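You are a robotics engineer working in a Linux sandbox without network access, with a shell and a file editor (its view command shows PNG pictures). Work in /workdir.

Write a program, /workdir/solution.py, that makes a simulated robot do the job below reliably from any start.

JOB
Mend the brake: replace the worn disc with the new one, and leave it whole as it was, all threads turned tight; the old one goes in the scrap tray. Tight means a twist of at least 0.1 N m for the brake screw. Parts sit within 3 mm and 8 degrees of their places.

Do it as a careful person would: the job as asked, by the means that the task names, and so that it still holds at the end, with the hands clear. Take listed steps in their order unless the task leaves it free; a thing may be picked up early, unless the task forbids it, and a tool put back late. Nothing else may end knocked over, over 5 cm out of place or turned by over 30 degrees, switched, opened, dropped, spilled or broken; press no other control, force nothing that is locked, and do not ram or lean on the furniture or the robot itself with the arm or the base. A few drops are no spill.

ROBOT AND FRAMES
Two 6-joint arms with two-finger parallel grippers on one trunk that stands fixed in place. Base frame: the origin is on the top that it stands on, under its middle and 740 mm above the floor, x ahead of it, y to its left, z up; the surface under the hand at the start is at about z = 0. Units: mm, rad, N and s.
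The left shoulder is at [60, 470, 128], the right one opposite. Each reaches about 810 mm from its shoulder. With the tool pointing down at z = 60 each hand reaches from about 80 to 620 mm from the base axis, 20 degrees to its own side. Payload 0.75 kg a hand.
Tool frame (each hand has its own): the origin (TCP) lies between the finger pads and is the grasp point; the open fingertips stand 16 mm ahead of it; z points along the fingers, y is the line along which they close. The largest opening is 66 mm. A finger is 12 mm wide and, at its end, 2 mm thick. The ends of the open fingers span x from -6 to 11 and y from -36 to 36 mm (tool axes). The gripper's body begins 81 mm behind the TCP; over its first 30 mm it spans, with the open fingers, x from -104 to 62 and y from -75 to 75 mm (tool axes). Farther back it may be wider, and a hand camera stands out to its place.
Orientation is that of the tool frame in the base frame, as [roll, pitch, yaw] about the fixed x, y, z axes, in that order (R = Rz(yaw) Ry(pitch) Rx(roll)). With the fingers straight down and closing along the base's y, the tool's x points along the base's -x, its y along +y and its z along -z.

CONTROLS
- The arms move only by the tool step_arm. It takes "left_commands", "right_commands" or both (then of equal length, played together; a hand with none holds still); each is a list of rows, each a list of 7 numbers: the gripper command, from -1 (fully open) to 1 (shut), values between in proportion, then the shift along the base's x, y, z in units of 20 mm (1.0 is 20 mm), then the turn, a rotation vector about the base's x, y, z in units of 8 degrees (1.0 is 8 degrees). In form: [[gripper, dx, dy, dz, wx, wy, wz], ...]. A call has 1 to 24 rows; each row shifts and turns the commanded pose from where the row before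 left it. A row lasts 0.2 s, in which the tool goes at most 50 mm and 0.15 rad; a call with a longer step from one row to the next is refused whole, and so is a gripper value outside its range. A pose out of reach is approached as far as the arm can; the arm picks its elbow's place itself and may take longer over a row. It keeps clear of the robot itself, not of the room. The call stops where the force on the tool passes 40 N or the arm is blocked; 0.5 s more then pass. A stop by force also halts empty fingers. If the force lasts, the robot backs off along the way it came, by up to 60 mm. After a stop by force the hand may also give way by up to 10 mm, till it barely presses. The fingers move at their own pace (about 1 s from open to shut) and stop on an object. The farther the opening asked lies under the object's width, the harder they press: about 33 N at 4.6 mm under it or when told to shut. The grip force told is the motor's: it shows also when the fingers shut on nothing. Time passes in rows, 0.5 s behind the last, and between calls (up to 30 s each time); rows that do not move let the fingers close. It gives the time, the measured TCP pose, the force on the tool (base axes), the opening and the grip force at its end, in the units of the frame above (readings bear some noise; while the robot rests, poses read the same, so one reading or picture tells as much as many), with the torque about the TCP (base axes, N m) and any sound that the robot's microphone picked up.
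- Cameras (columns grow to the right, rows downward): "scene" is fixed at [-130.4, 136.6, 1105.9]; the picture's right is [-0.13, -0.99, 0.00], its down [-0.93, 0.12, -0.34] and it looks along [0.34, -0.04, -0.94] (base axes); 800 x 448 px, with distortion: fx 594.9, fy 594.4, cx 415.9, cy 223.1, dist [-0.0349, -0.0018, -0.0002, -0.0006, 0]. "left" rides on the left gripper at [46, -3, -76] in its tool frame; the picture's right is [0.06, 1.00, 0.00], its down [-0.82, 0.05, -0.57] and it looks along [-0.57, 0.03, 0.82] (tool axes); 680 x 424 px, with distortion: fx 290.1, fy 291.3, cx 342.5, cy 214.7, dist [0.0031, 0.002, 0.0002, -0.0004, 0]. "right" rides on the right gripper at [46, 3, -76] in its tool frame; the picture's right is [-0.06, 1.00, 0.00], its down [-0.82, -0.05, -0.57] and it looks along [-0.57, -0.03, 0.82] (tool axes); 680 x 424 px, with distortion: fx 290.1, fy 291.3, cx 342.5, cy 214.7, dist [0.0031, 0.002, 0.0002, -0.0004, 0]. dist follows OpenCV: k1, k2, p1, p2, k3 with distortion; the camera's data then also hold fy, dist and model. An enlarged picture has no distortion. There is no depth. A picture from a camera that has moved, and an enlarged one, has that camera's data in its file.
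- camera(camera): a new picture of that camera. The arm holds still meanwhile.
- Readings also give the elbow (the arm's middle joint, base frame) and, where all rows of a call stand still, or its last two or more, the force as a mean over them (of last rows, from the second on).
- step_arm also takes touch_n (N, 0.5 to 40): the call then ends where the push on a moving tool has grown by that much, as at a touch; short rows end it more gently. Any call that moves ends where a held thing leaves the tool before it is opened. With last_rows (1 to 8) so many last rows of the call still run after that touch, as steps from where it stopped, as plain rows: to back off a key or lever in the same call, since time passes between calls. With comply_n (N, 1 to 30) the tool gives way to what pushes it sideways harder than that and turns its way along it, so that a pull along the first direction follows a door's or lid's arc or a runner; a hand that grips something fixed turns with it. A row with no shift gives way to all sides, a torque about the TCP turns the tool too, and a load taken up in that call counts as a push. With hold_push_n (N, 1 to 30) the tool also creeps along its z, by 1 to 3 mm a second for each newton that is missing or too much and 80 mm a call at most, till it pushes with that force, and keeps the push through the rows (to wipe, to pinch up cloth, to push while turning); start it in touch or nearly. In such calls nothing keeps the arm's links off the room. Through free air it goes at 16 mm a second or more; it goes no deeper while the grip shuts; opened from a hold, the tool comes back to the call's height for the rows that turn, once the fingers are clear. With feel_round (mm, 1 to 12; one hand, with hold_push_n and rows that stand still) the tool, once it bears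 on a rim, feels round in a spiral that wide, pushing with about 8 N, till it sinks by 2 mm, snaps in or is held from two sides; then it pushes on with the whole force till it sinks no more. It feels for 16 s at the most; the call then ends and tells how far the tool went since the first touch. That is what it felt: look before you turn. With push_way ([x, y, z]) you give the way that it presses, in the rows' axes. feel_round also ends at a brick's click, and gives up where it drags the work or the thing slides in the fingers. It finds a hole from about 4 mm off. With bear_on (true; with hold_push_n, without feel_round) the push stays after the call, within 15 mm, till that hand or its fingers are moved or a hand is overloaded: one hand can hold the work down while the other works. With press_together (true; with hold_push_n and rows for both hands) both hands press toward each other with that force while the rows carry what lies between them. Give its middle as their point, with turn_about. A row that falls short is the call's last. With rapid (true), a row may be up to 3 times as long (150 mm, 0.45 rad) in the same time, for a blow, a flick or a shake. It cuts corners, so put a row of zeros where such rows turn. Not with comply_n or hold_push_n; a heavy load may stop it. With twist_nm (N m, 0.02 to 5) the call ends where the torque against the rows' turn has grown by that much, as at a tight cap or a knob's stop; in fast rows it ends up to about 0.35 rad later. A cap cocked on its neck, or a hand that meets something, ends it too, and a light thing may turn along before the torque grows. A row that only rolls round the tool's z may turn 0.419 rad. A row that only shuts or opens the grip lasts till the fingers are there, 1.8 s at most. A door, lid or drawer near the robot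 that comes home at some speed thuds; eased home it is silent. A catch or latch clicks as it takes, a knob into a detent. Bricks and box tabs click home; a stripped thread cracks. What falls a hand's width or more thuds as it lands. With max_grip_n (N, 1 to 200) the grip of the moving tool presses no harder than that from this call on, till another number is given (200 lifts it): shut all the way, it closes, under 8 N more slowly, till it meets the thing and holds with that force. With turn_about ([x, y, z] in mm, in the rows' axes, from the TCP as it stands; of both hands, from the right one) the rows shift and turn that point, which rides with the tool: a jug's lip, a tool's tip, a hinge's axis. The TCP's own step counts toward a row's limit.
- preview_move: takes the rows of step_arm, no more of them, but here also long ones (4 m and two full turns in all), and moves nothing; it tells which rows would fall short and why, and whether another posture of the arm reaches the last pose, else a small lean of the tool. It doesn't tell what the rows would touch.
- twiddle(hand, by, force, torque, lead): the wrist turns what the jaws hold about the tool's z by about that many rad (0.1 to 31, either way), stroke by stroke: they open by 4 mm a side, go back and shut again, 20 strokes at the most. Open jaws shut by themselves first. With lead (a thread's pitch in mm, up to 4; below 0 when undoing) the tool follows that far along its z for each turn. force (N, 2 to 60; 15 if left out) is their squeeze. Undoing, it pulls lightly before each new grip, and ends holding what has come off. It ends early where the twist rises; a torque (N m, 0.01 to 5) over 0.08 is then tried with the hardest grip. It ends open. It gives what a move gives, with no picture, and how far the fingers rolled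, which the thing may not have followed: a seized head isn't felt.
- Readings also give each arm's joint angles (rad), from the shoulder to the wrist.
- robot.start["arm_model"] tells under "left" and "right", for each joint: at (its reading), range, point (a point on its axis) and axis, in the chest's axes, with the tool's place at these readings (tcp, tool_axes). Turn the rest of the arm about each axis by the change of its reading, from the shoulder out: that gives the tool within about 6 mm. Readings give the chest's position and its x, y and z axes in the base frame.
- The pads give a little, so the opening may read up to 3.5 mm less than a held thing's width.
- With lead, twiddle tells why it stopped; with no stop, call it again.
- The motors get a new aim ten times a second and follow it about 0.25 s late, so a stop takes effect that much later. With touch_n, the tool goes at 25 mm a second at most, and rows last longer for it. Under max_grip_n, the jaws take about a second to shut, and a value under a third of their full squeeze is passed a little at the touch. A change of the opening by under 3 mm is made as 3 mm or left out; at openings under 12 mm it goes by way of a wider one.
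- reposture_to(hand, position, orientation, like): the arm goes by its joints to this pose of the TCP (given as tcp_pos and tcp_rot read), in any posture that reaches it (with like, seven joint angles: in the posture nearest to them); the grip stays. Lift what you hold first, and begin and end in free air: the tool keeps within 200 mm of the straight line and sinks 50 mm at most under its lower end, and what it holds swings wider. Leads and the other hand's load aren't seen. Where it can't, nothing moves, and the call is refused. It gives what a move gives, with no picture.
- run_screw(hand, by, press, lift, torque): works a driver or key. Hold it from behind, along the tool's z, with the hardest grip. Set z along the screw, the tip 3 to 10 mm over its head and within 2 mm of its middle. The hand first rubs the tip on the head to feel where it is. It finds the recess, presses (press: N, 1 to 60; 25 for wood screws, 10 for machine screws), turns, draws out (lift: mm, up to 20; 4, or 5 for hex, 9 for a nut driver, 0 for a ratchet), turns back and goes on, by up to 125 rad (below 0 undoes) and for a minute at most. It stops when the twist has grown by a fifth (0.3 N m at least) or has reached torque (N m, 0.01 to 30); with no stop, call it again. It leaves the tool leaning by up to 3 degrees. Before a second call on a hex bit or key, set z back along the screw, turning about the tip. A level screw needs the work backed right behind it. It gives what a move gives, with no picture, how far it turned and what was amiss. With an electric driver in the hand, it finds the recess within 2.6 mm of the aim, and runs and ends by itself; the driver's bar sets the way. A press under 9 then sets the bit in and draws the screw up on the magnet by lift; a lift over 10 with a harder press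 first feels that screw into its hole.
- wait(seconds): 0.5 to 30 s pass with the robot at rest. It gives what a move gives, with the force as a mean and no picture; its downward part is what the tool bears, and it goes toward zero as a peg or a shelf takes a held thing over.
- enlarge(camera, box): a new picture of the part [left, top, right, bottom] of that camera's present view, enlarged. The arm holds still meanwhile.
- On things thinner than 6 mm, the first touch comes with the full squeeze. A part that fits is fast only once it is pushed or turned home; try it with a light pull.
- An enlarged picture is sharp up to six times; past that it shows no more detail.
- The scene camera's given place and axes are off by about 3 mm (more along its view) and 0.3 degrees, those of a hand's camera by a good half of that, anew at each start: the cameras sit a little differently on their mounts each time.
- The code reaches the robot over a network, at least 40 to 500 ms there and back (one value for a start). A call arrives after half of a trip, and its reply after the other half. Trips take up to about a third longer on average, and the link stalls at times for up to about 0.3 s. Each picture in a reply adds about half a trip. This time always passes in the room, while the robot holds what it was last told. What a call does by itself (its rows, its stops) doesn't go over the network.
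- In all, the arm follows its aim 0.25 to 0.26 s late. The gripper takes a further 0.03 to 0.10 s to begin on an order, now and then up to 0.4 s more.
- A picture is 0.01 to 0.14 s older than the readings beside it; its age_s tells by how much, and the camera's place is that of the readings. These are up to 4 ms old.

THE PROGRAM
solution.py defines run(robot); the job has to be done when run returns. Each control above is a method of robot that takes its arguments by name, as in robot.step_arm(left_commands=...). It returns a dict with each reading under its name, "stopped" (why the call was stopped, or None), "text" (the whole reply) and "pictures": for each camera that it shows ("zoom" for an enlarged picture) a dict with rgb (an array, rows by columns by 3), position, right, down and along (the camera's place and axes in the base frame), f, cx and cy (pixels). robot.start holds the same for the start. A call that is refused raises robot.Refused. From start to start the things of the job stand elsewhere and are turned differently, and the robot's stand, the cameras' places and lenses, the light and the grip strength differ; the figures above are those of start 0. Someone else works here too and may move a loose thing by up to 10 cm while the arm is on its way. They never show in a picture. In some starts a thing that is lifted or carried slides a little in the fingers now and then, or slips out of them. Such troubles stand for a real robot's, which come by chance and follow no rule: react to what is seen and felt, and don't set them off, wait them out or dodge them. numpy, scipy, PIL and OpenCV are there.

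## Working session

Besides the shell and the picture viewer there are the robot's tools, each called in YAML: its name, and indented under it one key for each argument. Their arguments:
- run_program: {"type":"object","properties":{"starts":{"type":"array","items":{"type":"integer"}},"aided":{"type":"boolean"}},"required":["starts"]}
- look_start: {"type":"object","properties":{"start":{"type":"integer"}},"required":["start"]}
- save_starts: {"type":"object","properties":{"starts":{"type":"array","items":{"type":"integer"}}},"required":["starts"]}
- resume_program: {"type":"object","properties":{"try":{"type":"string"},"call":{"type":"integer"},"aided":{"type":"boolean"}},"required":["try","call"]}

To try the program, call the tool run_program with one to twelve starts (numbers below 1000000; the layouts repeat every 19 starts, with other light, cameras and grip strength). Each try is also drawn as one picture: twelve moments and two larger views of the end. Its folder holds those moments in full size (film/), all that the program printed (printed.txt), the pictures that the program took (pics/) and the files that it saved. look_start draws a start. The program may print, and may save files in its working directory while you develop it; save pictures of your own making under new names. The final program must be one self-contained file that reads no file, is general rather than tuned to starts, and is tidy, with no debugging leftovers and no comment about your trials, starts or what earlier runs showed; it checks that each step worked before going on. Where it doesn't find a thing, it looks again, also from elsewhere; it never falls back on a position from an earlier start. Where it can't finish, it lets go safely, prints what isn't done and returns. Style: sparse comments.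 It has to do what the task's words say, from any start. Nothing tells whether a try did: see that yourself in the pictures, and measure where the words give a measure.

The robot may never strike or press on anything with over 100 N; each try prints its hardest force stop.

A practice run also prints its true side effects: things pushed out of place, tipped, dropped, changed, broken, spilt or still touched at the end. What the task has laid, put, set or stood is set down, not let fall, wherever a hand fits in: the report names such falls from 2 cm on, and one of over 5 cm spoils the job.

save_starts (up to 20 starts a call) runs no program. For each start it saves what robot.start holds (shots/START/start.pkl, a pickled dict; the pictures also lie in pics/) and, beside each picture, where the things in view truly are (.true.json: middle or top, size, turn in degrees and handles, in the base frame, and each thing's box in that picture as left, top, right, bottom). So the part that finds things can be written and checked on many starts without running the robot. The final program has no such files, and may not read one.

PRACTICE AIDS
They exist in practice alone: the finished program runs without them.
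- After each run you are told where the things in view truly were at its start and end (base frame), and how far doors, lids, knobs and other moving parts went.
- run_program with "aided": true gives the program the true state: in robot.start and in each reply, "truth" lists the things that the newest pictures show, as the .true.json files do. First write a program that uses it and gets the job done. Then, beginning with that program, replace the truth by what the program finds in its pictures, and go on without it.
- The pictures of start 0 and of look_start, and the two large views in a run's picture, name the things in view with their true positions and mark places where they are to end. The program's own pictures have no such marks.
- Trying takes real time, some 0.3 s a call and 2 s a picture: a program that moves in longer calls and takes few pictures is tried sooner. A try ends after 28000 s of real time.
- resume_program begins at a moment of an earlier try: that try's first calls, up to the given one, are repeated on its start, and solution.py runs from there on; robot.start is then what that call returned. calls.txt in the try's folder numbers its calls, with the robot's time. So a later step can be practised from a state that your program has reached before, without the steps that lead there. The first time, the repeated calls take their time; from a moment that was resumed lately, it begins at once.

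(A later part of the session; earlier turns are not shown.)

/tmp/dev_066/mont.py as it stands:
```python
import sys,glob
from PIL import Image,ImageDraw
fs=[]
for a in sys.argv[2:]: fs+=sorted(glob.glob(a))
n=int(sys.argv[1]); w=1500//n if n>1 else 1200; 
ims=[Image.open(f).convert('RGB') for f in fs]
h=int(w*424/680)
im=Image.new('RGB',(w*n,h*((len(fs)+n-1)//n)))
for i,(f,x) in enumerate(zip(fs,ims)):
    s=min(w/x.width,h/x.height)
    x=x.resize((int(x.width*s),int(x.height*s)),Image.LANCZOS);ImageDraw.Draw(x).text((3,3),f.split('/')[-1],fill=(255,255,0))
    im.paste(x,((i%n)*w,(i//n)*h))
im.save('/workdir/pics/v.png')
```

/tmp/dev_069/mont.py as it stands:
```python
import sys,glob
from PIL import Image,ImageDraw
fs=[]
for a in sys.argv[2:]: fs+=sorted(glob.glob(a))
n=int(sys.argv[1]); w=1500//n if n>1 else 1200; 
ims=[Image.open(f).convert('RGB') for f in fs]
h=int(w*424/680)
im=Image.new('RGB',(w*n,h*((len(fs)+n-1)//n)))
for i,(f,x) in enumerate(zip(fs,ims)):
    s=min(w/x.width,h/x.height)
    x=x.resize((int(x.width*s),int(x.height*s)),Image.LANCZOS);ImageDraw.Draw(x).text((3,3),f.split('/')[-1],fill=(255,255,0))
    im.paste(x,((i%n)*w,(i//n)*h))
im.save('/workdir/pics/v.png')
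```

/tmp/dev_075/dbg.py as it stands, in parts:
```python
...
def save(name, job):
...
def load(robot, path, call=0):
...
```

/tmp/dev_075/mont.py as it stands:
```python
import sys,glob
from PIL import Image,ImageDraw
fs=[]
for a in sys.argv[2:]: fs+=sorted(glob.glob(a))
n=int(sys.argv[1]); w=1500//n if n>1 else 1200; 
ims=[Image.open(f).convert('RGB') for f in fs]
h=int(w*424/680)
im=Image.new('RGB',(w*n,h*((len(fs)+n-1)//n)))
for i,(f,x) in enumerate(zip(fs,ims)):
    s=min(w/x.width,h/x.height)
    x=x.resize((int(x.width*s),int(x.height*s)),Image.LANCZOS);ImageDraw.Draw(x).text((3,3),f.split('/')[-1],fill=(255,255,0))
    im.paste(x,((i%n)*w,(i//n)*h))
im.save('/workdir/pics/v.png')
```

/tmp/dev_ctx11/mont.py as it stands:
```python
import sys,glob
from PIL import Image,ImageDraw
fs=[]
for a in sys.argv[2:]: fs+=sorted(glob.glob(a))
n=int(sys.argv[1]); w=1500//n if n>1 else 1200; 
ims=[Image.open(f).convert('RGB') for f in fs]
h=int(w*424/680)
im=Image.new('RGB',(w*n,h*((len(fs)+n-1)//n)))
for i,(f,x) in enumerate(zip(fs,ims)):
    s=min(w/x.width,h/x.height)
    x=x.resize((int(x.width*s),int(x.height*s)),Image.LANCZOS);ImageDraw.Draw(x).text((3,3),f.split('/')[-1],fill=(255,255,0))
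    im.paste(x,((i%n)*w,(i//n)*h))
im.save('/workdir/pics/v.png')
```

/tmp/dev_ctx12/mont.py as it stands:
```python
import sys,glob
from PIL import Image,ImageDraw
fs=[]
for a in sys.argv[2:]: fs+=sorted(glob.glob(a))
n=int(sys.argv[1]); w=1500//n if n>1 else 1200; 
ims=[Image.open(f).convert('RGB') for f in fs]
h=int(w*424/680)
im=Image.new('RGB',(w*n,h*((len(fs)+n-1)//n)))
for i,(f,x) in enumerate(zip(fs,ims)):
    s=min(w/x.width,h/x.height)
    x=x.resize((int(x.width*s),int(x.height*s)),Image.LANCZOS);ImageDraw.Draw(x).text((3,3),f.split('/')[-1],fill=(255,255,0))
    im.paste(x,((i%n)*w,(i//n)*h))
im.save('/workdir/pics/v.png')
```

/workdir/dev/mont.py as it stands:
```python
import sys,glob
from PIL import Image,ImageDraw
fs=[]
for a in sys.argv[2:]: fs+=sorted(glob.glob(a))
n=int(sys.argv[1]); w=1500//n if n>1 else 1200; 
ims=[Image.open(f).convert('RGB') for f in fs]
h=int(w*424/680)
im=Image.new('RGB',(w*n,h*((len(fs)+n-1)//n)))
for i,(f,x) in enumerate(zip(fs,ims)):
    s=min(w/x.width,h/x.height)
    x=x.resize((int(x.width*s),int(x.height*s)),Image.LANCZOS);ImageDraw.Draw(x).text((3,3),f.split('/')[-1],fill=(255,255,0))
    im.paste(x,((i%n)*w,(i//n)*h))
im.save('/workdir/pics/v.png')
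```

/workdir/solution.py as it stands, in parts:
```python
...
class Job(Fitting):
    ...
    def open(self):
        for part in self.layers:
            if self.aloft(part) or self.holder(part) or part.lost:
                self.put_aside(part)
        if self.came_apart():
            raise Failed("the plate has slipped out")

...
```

View /workdir/runs/076_start408/film.png

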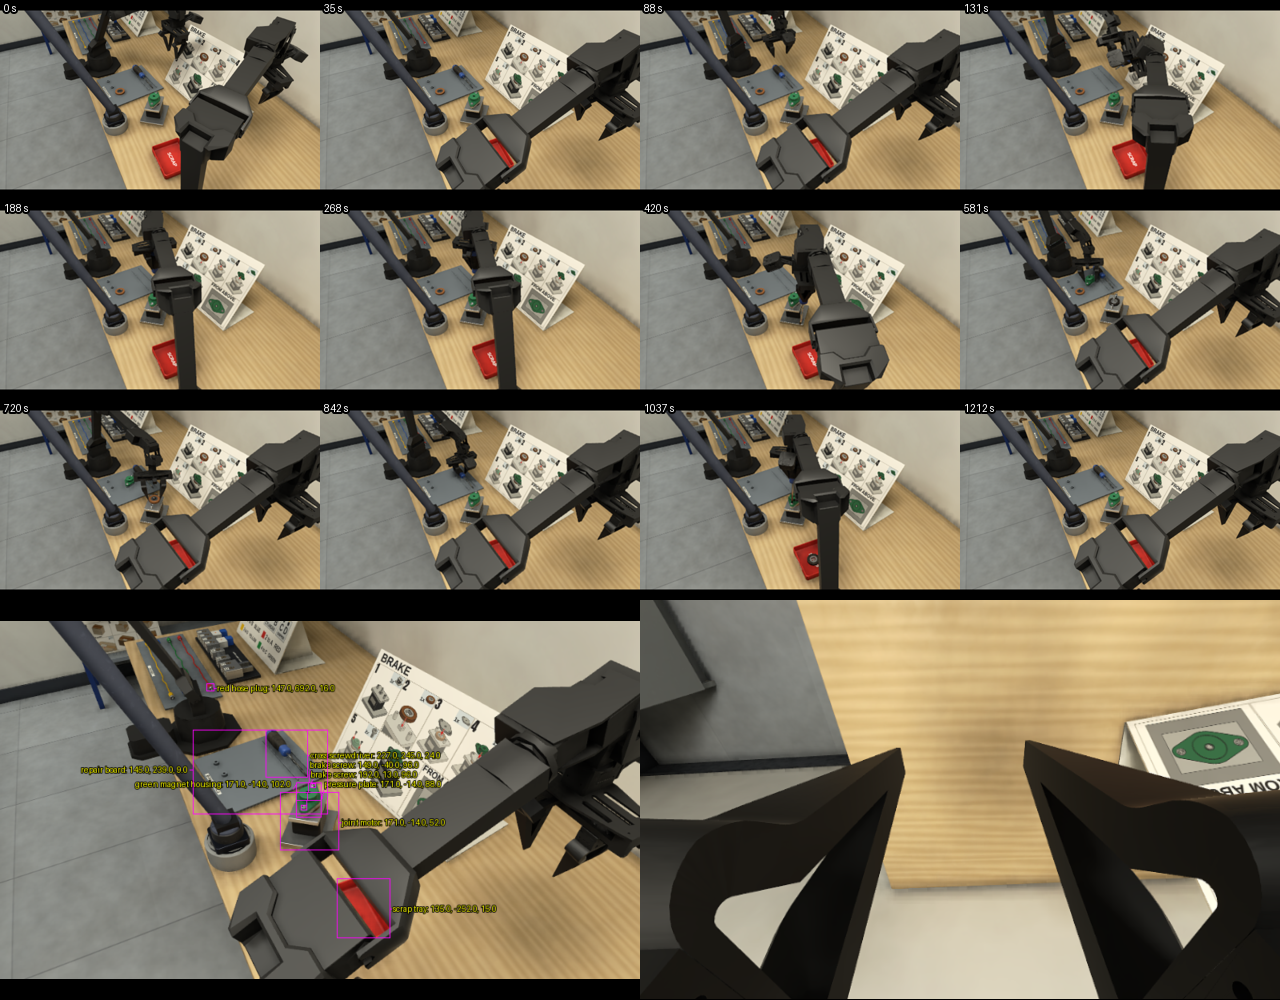

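View /workdir/runs/076_start409/film.png

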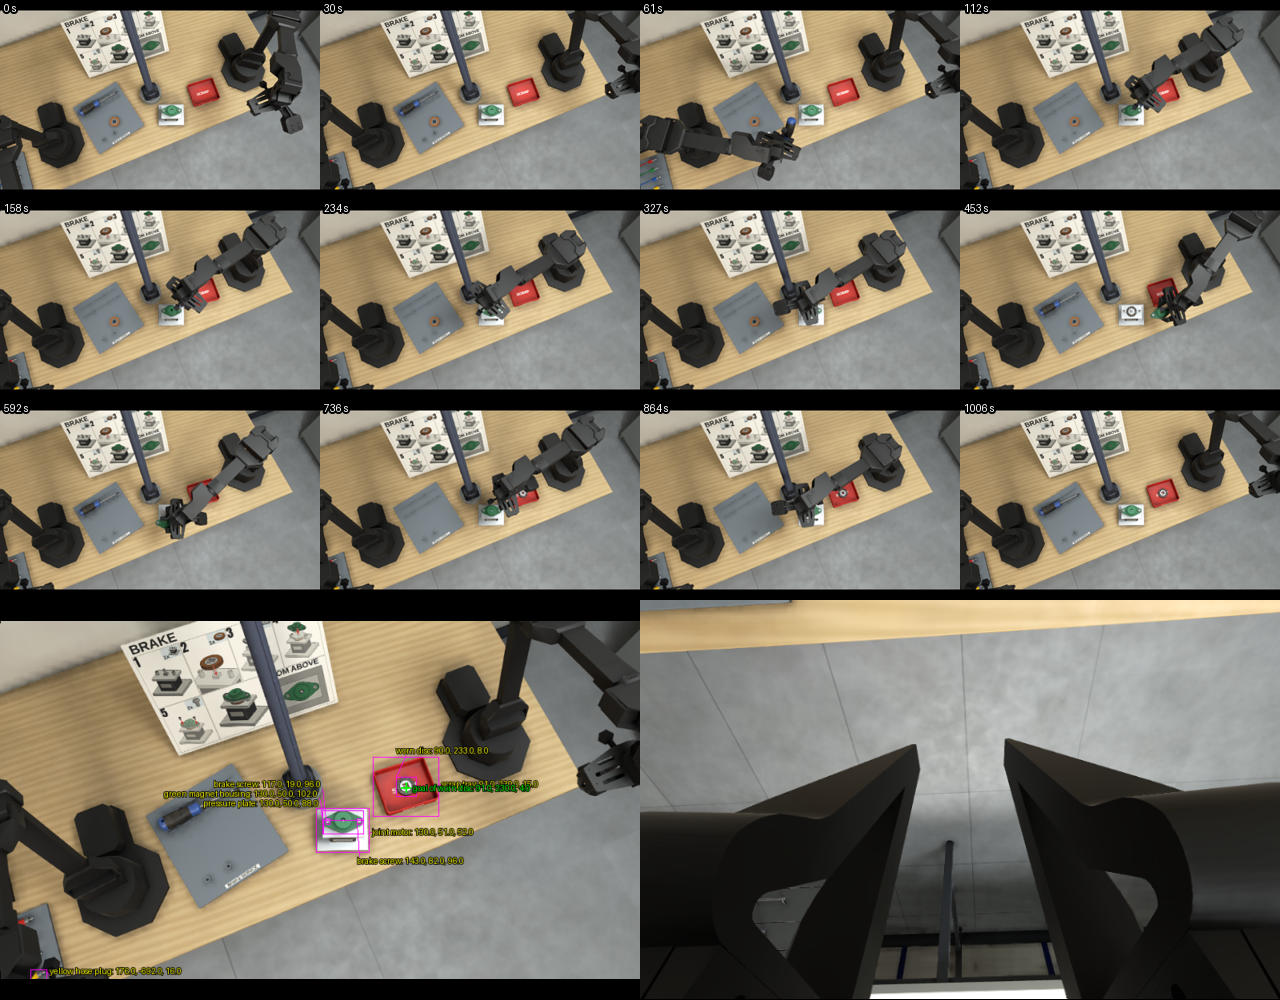

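```bash
cd /workdir && cat > /tmp/fl.py <<'E'
import glob,sys
from PIL import Image, ImageDraw
def make(starts,out):
    W,H=640,358
    im=Image.new('RGB',(W*2,H*len(starts)))
    for i,s in enumerate(starts):
        f=sorted(glob.glob(f'/workdir/runs/076_start{s}/film/*.png'))
        for j,p in enumerate((f[1],f[-1])):
            t=Image.open(p).convert('RGB').resize((W,H))
            ImageDraw.Draw(t).text((5,5),f'{s} {p.split("/")[-1]}',fill=(255,255,0))
            im.paste(t,(j*W,i*H))
    im.save(out)
make([399,400,401,403],'/workdir/pics/fl_a.png')
make([405,406,411],'/workdir/pics/fl_b.png')
make([414,416,417],'/workdir/pics/fl_c.png')
E
python /tmp/fl.py; for s in 399 400 401 403 405 406 408 409 411 414 416 417; do echo "== $s"; cat runs/076_start$s/printed.txt; cmp runs/076_start$s/solution.py solution.py; done
```

```text
== 399
putting the cover back: the cover slipped out of the hand
The brake is mended.
== 400
The brake is mended.
== 401
putting the cover back: the cover does not go on
putting the cover back: the plate has slipped out
The brake is mended.
== 403
laying the driver down: the driver slipped out of the hand
fitting the new disc: the new disc slipped out of the hand
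fitting the new disc: the new disc slipped out of the hand
fitting the new disc: the new disc has slid in the fingers
The brake is mended.
== 405
The brake is mended.
== 406
undoing the screws: the motor is not where it was
The brake is mended.
== 408
The brake is mended.
== 409
The brake is mended.
== 411
putting the cover back: the cover was missed
The brake is mended.
== 414
laying the driver down: the driver was missed
taking the cover off: the cover was missed
The brake is mended.
== 416
taking the cover off: the cover was missed
The brake is mended.
== 417
tightening the screws: the driver slipped out of the hand
putting the driver back: the driver slipped out of the hand
The brake is mended.
```

View /workdir/pics/fl_a.png

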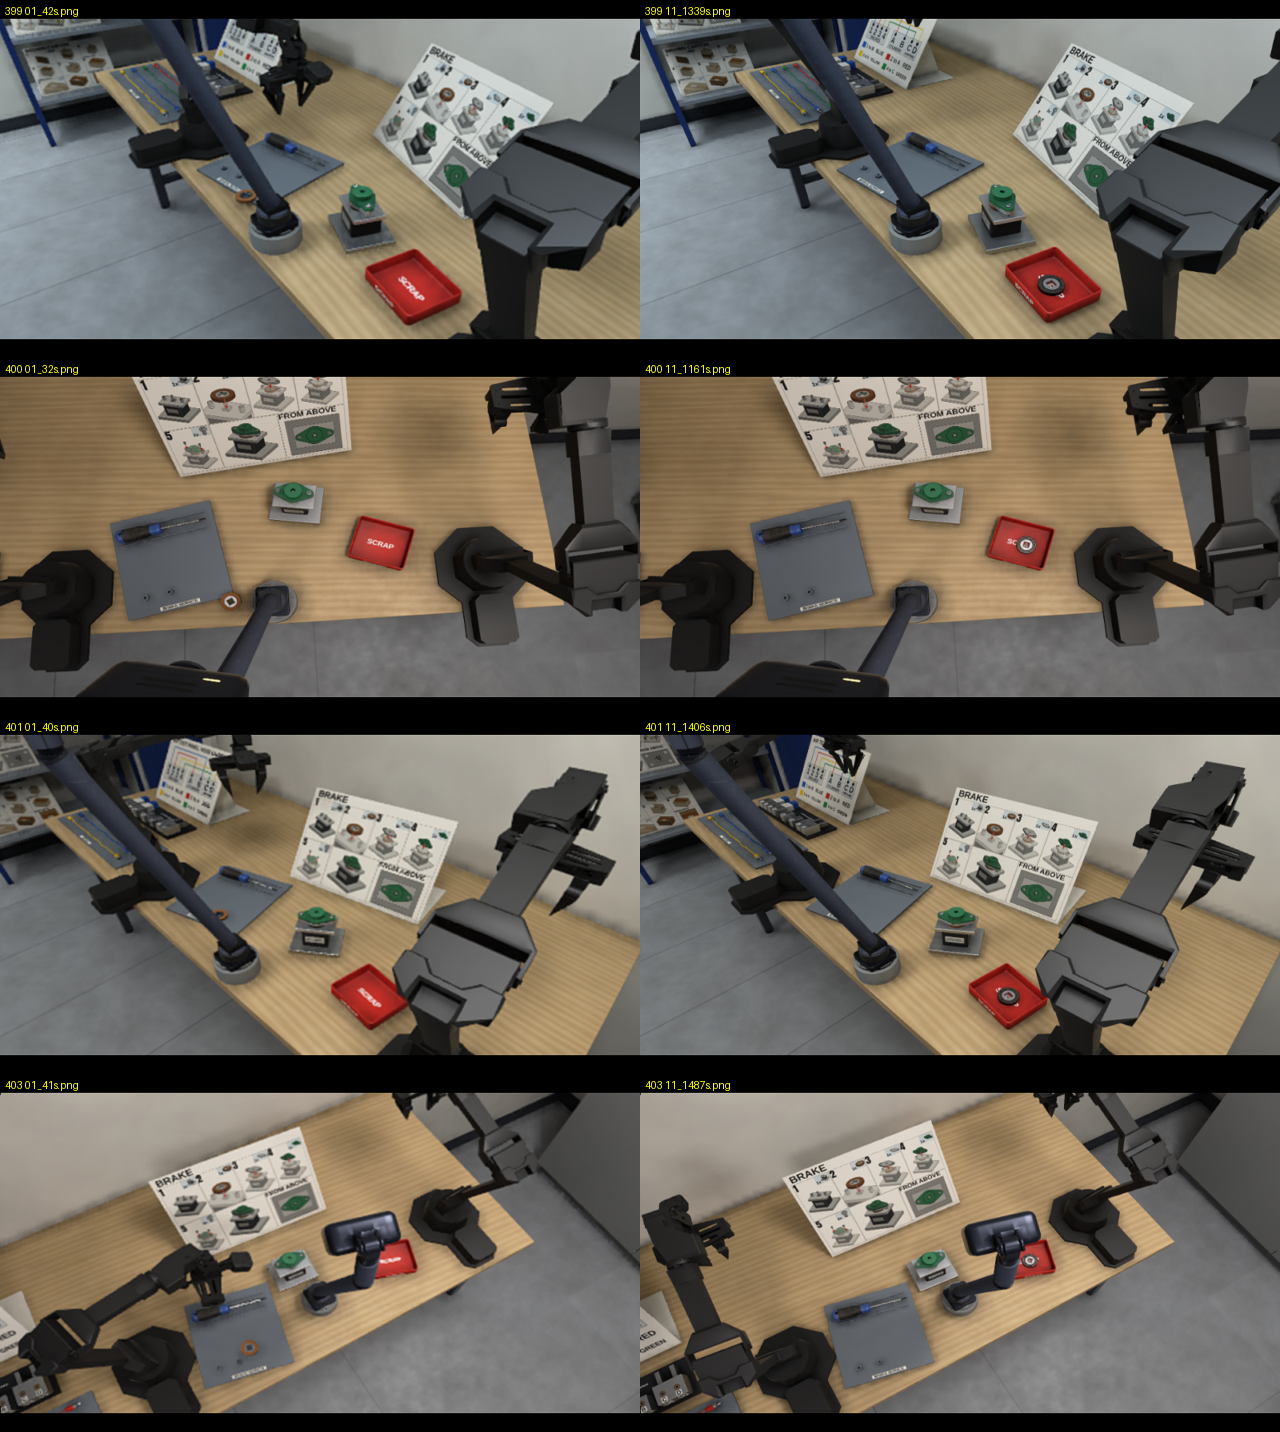

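View /workdir/pics/fl_b.png

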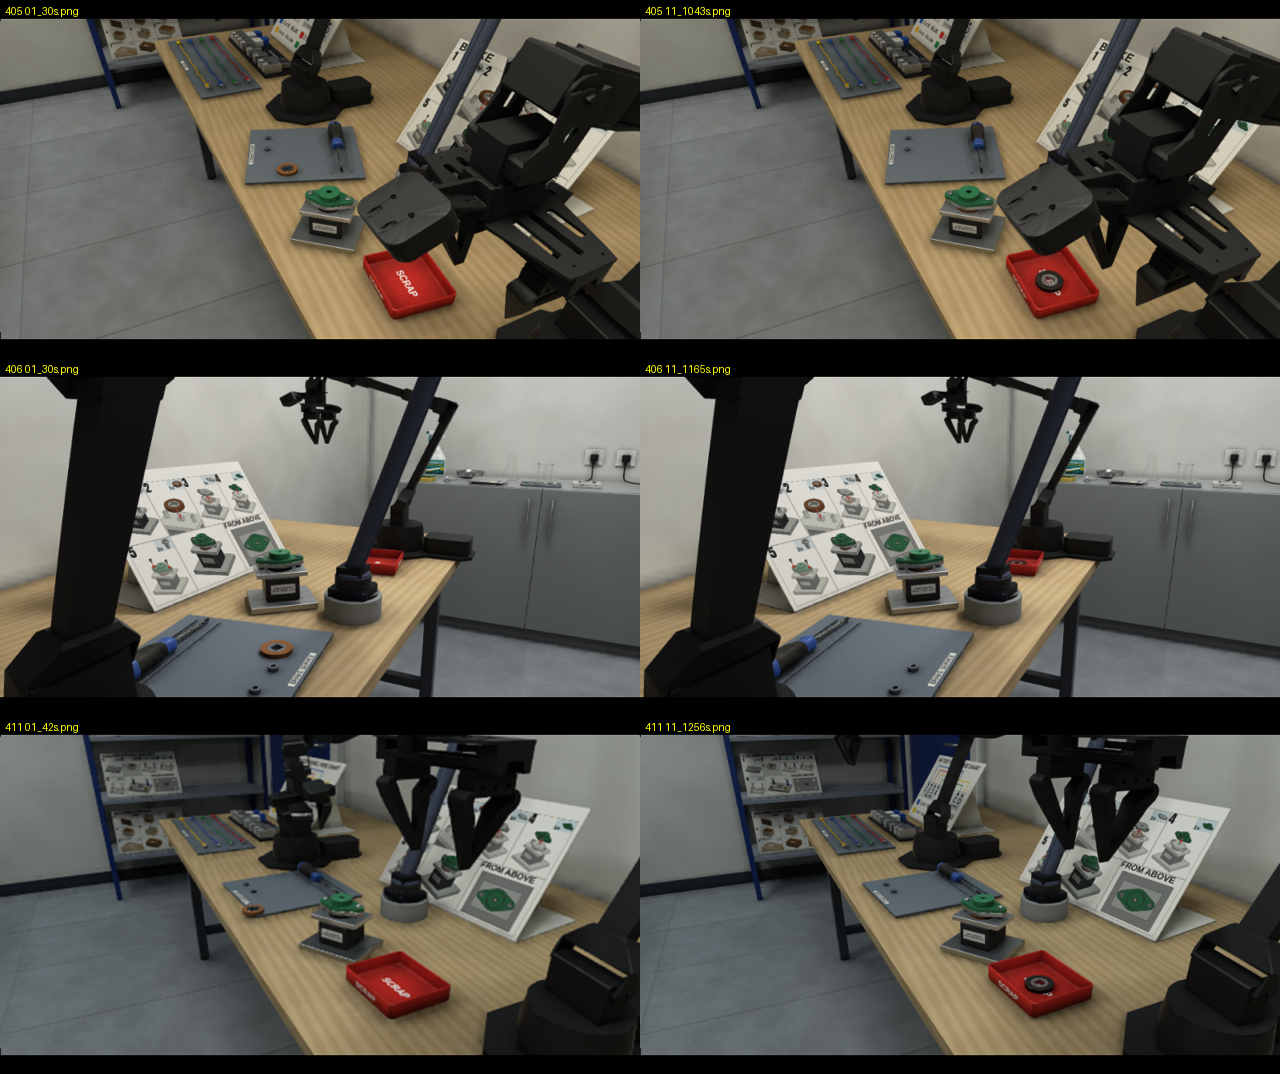

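View /workdir/pics/fl_c.png

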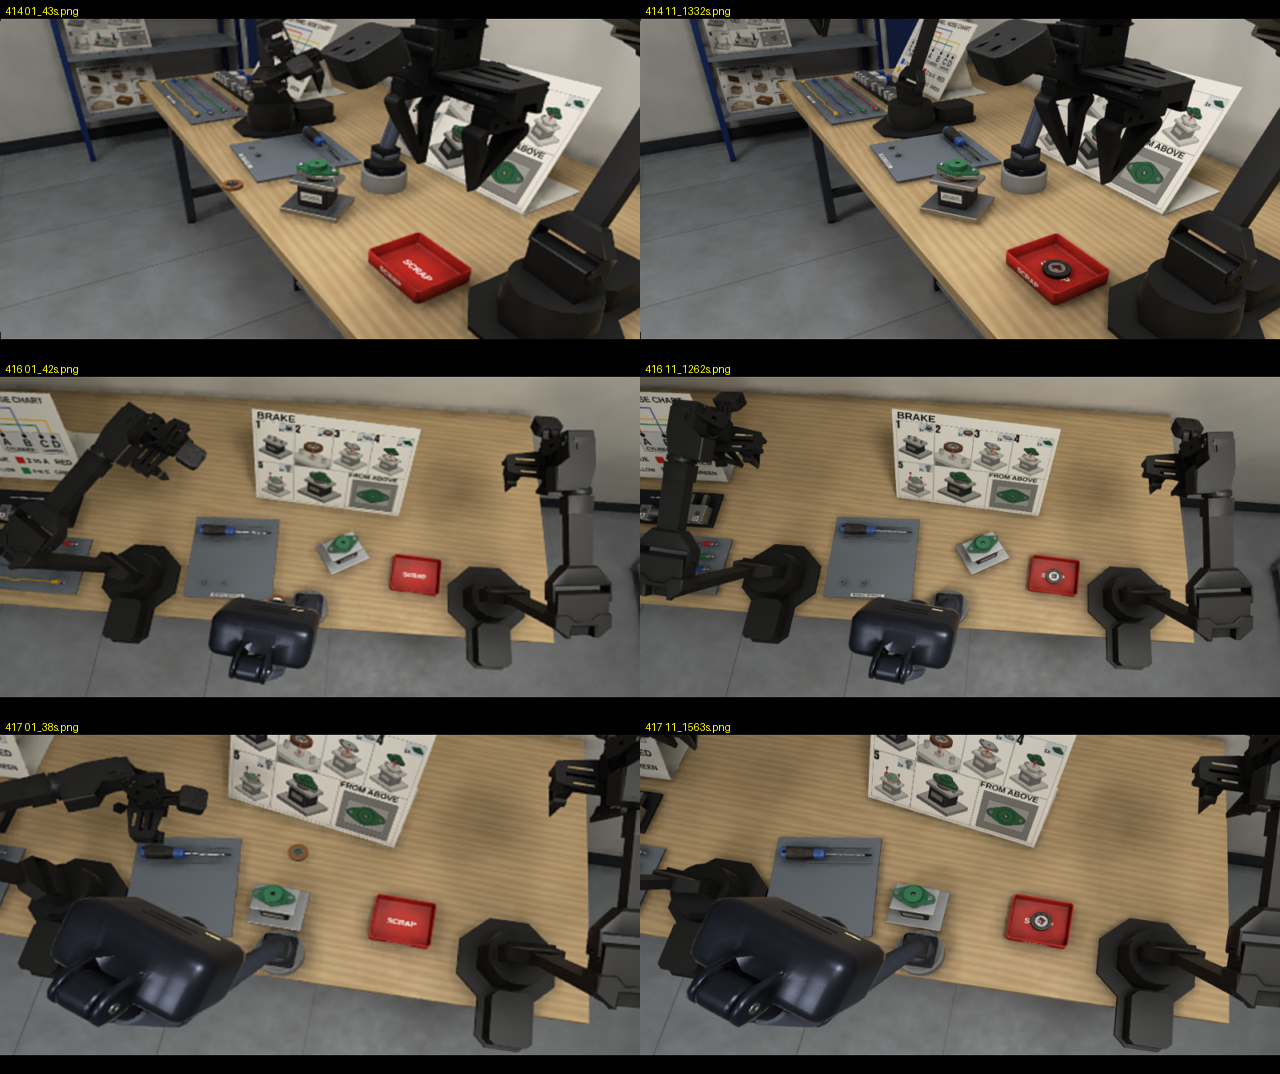

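```bash
cd /workdir && python - <<'E'
import glob,cv2,numpy as np
f=sorted(glob.glob('runs/076_start403/film/*.png'))
ims=[cv2.imread(p) for p in f]
print(ims[0].shape)
h,w=ims[0].shape[:2]
s=w/640
x0,y0,x1,y1=[int(v*s) for v in (225,45,300,105)]
t=ims[-1][y0:y1,x0:x1]
for p,im in zip(f,ims):
    r=cv2.matchTemplate(im,t,cv2.TM_CCOEFF_NORMED); _,b,_,at=cv2.minMaxLoc(r)
    print(p.split('/')[-1],round(b,2),at[0]-x0,at[1]-y0)
E
ls runs/076_start403/pics | wc -l; grep -n "" runs/076_start403/calls.txt | sed -n 1,5p
```

```text
(400, 640, 3)
00_0s.png 0.8 8 7
01_41s.png 0.92 8 7
02_94s.png 0.59 8 6
03_155s.png 0.84 8 6
04_258s.png 0.84 8 6
05_400s.png 0.79 8 6
06_588s.png 0.92 8 7
07_725s.png 0.92 8 7
08_858s.png 0.99 0 0
09_1013s.png 0.99 0 0
10_1249s.png 0.94 0 0
11_1487s.png 1.0 0 0
358
1:1 2.1 s reposture_to
2:2 3.6 s reposture_to
3:3 3.8 s camera
4:4 4.1 s enlarge
5:5 10.7 s step_arm
```

View /workdir/runs/076_start403/film.png

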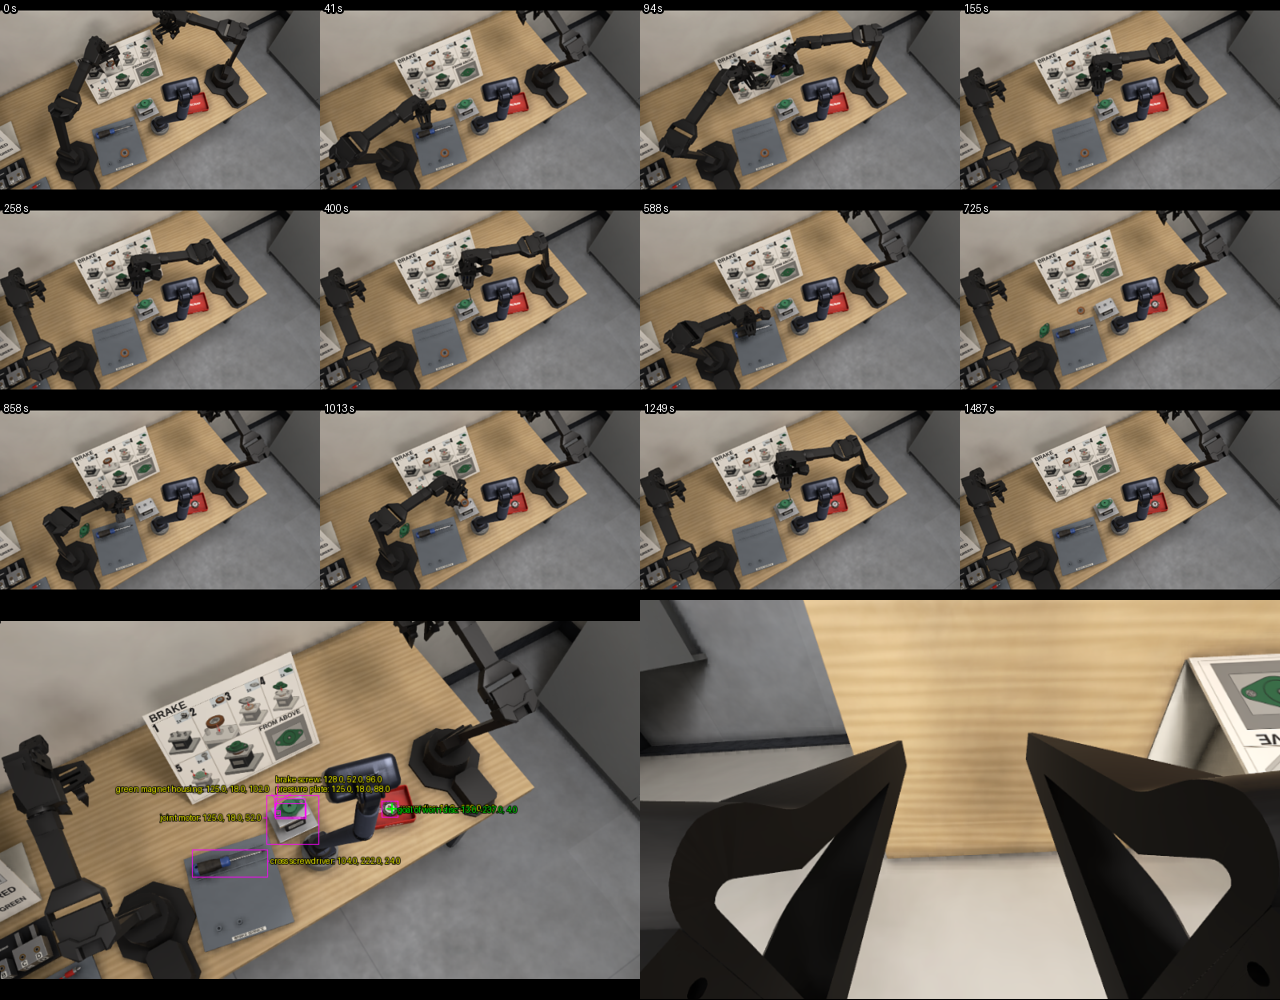

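```bash
cd /workdir && awk '$2>=715 && $2<=862' runs/076_start403/calls.txt | awk '{printf "%s:%s:%s ", $1,$2,substr($4,1,3)} END {print ""}'; ls runs/076_start403/pics | sed -n 1,12p; ls runs/076_start403/pics | tail -4
```

```text
429:716.0:ste 430:717.5:ste 431:718.6:ste 432:720.3:ste 433:720.4:enl 434:725.1:ste 435:725.9:ste 436:730.4:ste 437:731.9:ste 438:732.1:enl 439:733.8:ste 440:733.9:enl 441:735.0:ste 442:736.5:ste 443:737.3:ste 444:738.6:ste 445:740.2:ste 446:742.7:ste 447:742.9:enl 448:746.5:ste 449:747.6:ste 450:749.9:ste 451:755.4:ste 452:756.3:rep 453:757.2:ste 454:757.4:cam 455:757.7:enl 456:765.0:ste 457:765.9:ste 458:766.0:enl 459:771.9:ste 460:772.8:ste 461:778.3:ste 462:779.2:ste 463:779.3:cam 464:779.6:enl 465:784.3:ste 466:786.0:ste 467:786.1:enl 468:787.8:ste 469:788.0:enl 470:789.0:ste 471:789.9:ste 472:791.4:ste 473:792.3:ste 474:793.2:ste 475:794.0:ste 476:794.9:ste 477:795.9:ste 478:797.2:ste 479:799.0:ste 480:802.0:ste 481:803.1:ste 482:805.4:ste 483:810.9:ste 484:812.8:ste 485:813.7:rep 486:814.5:ste 487:814.7:cam 488:815.0:enl 489:823.0:ste 490:824.0:ste 491:824.9:ste 492:825.1:cam 493:825.3:enl 494:829.5:ste 495:830.4:ste 496:830.6:cam 497:834.2:ste 498:835.7:ste 499:835.9:enl 500:837.4:ste 501:837.6:enl 502:838.7:ste 503:840.1:ste 504:841.0:ste 505:841.9:ste 506:843.4:ste 507:845.0:ste 508:847.5:ste 509:847.6:enl 510:850.6:ste 511:852.3:ste 512:853.2:ste 513:854.7:ste 514:856.2:ste 515:857.6:ste 516:859.1:ste 517:860.2:ste 518:862.0:ste 
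000_left.json
000_left.png
000_right.json
000_right.png
000_scene.json
000_scene.png
003_scene.json
003_scene.png
004_zoom.json
004_zoom.png
008_zoom.json
008_zoom.png
973_zoom.json
973_zoom.png
992_zoom.json
992_zoom.png
```

```bash
cd /workdir && python - <<'E'
import glob,json,numpy as np
fs=[f for f in sorted(glob.glob('runs/076_start403/pics/*.json')) if 425<=int(f.split('/')[-1][:3])<=535]
for f in fs:
    d=json.load(open(f))
    print(f.split('/')[-1], np.round(d['position']), np.round(d['along'],2), np.round(d['down'],2), round(d['f']))
E
python dev/mont.py 4 $(ls runs/076_start403/pics/*.png | awk -F/ '{n=substr($NF,1,3)+0; if (n>=436 && n<=515) print}') 
```

```text
425_zoom.json [125.  19. 215.] [ 0.09  0.16 -0.98] [0.53 0.83 0.19] 292
438_zoom.json [198. 363. 146.] [ 0.07 -0.08 -0.99] [ 0.18 -0.98  0.09] 292
442_zoom.json [104. 244. 219.] [ 0.39  0.48 -0.79] [0.46 0.64 0.62] 663
448_zoom.json [149. -27. 227.] [ 0.01 -0.08 -1.  ] [ 0.38 -0.92  0.07] 347
450_zoom.json [132.   8. 194.] [ 0.   -0.11 -0.99] [ 0.39 -0.92  0.1 ] 362
464_zoom.json [134.  10. 211.] [-0.   -0.13 -0.99] [ 0.37 -0.92  0.12] 492
467_right.json [  26. -247.  218.] [ 0.05 -0.08 -1.  ] [ 0.92 -0.37  0.08] 290
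479_zoom.json [  20. -247.  146.] [ 0.06 -0.11 -0.99] [ 0.92 -0.37  0.1 ] 512
485_zoom.json [194. 150. 158.] [-0.02  0.29 -0.96] [-0.11  0.95  0.29] 369
487_zoom.json [197. 133. 120.] [-0.02  0.28 -0.96] [-0.11  0.95  0.28] 510
494_zoom.json [202. 134. 141.] [-0.04  0.28 -0.96] [-0.13  0.95  0.28] 487
501_scene.json [-350.  174. 1265.] [ 0.34 -0.2  -0.92] [-0.79  0.47 -0.4 ] 595
502_zoom.json [-350.  174. 1265.] [ 0.34 -0.2  -0.92] [-0.79  0.47 -0.4 ] 2011
505_zoom.json [142.  91. 281.] [ 0.07 -0.53 -0.85] [ 0.45 -0.74  0.5 ] 388
510_right.json [136. -12. 303.] [ 0.45 -0.22 -0.87] [ 0.8  -0.34  0.5 ] 290
511_zoom.json [136. -12. 303.] [ 0.45 -0.22 -0.87] [ 0.8  -0.34  0.5 ] 1578
514_zoom.json [268.  -1. 144.] [-0.   -0.2  -0.98] [ 0.34 -0.92  0.18] 350
516_zoom.json [261.  20. 115.] [-0.01 -0.17 -0.98] [ 0.34 -0.93  0.16] 486
535_scene.json [-350.  174. 1265.] [ 0.34 -0.2  -0.92] [-0.79  0.47 -0.4 ] 595
```

View /workdir/pics/v.png

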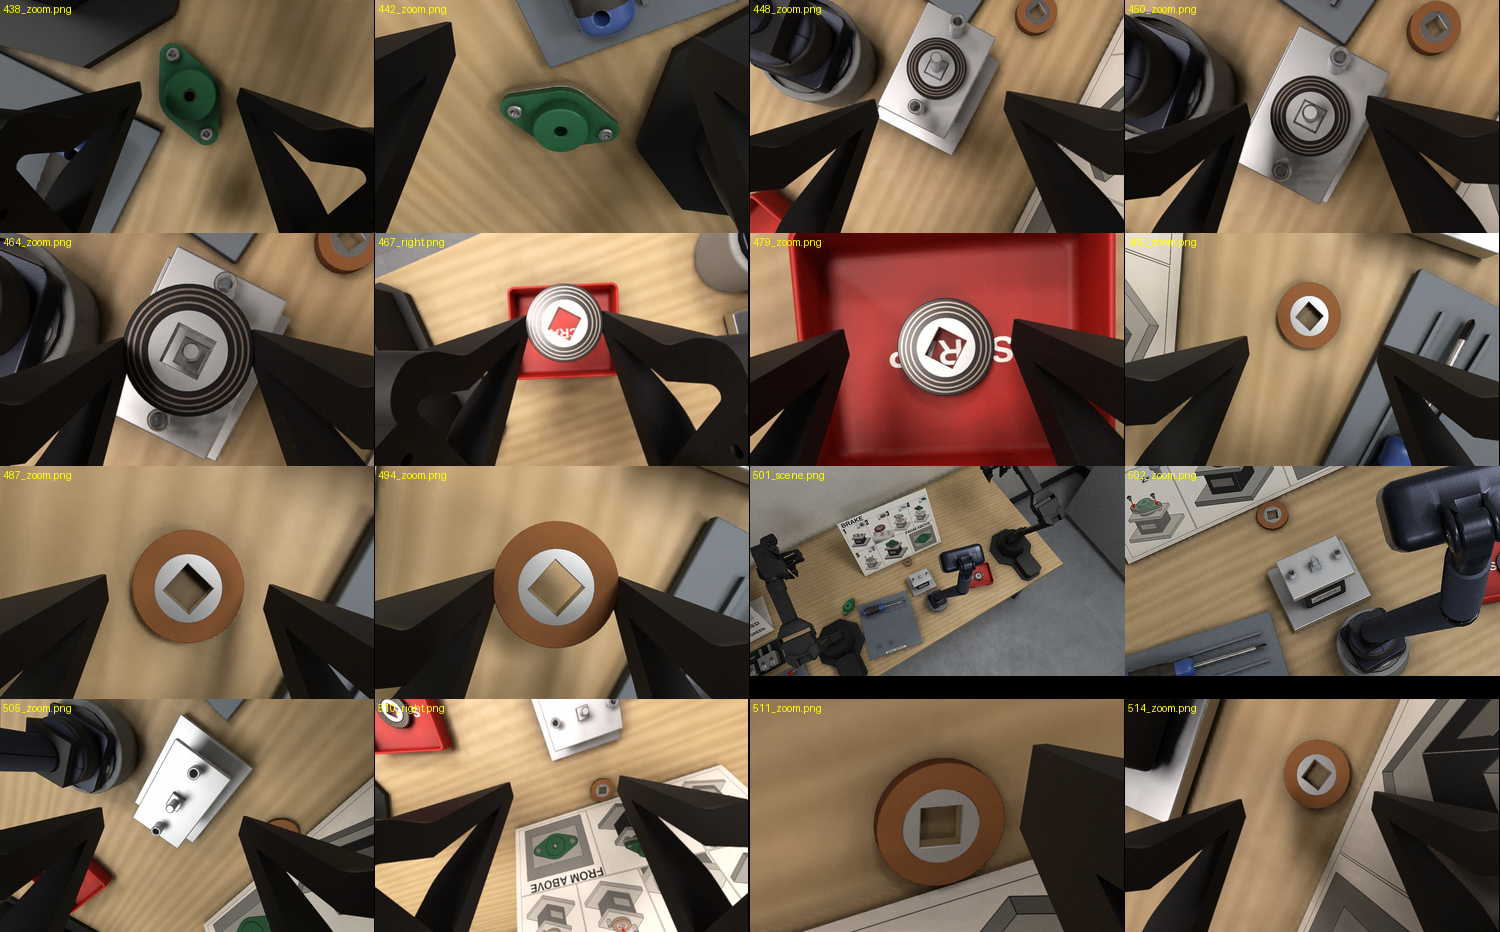

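```bash
cd /workdir && python - <<'E'
import glob,cv2,numpy as np
fs=sorted(glob.glob('runs/076_start403/pics/*_scene.png'))
ref=cv2.imread('runs/076_start403/pics/501_scene.png')
x0,y0,x1,y1=250,90,390,200
t=ref[y0:y1,x0:x1]
for p in fs:
    r=cv2.matchTemplate(cv2.imread(p),t,cv2.TM_CCOEFF_NORMED); _,b,_,at=cv2.minMaxLoc(r)
    d=np.array([at[0]-x0,at[1]-y0]); print(p.split('/')[-1],round(b,2),d,'~%.0f mm'%(np.hypot(*d)*1350/595))
E
cmp solution.py runs/076_start417/solution.py && echo "solution.py is the file that was tried"
```

```text
000_scene.png 0.58 [0 0] ~0 mm
003_scene.png 1.0 [0 0] ~0 mm
019_scene.png 1.0 [0 0] ~0 mm
021_scene.png 1.0 [0 0] ~0 mm
356_scene.png 1.0 [0 0] ~0 mm
368_scene.png 1.0 [0 0] ~0 mm
501_scene.png 1.0 [0 0] ~0 mm
535_scene.png 0.87 [-8 -8] ~26 mm
646_scene.png 0.87 [-8 -8] ~26 mm
solution.py is the file that was tried
```

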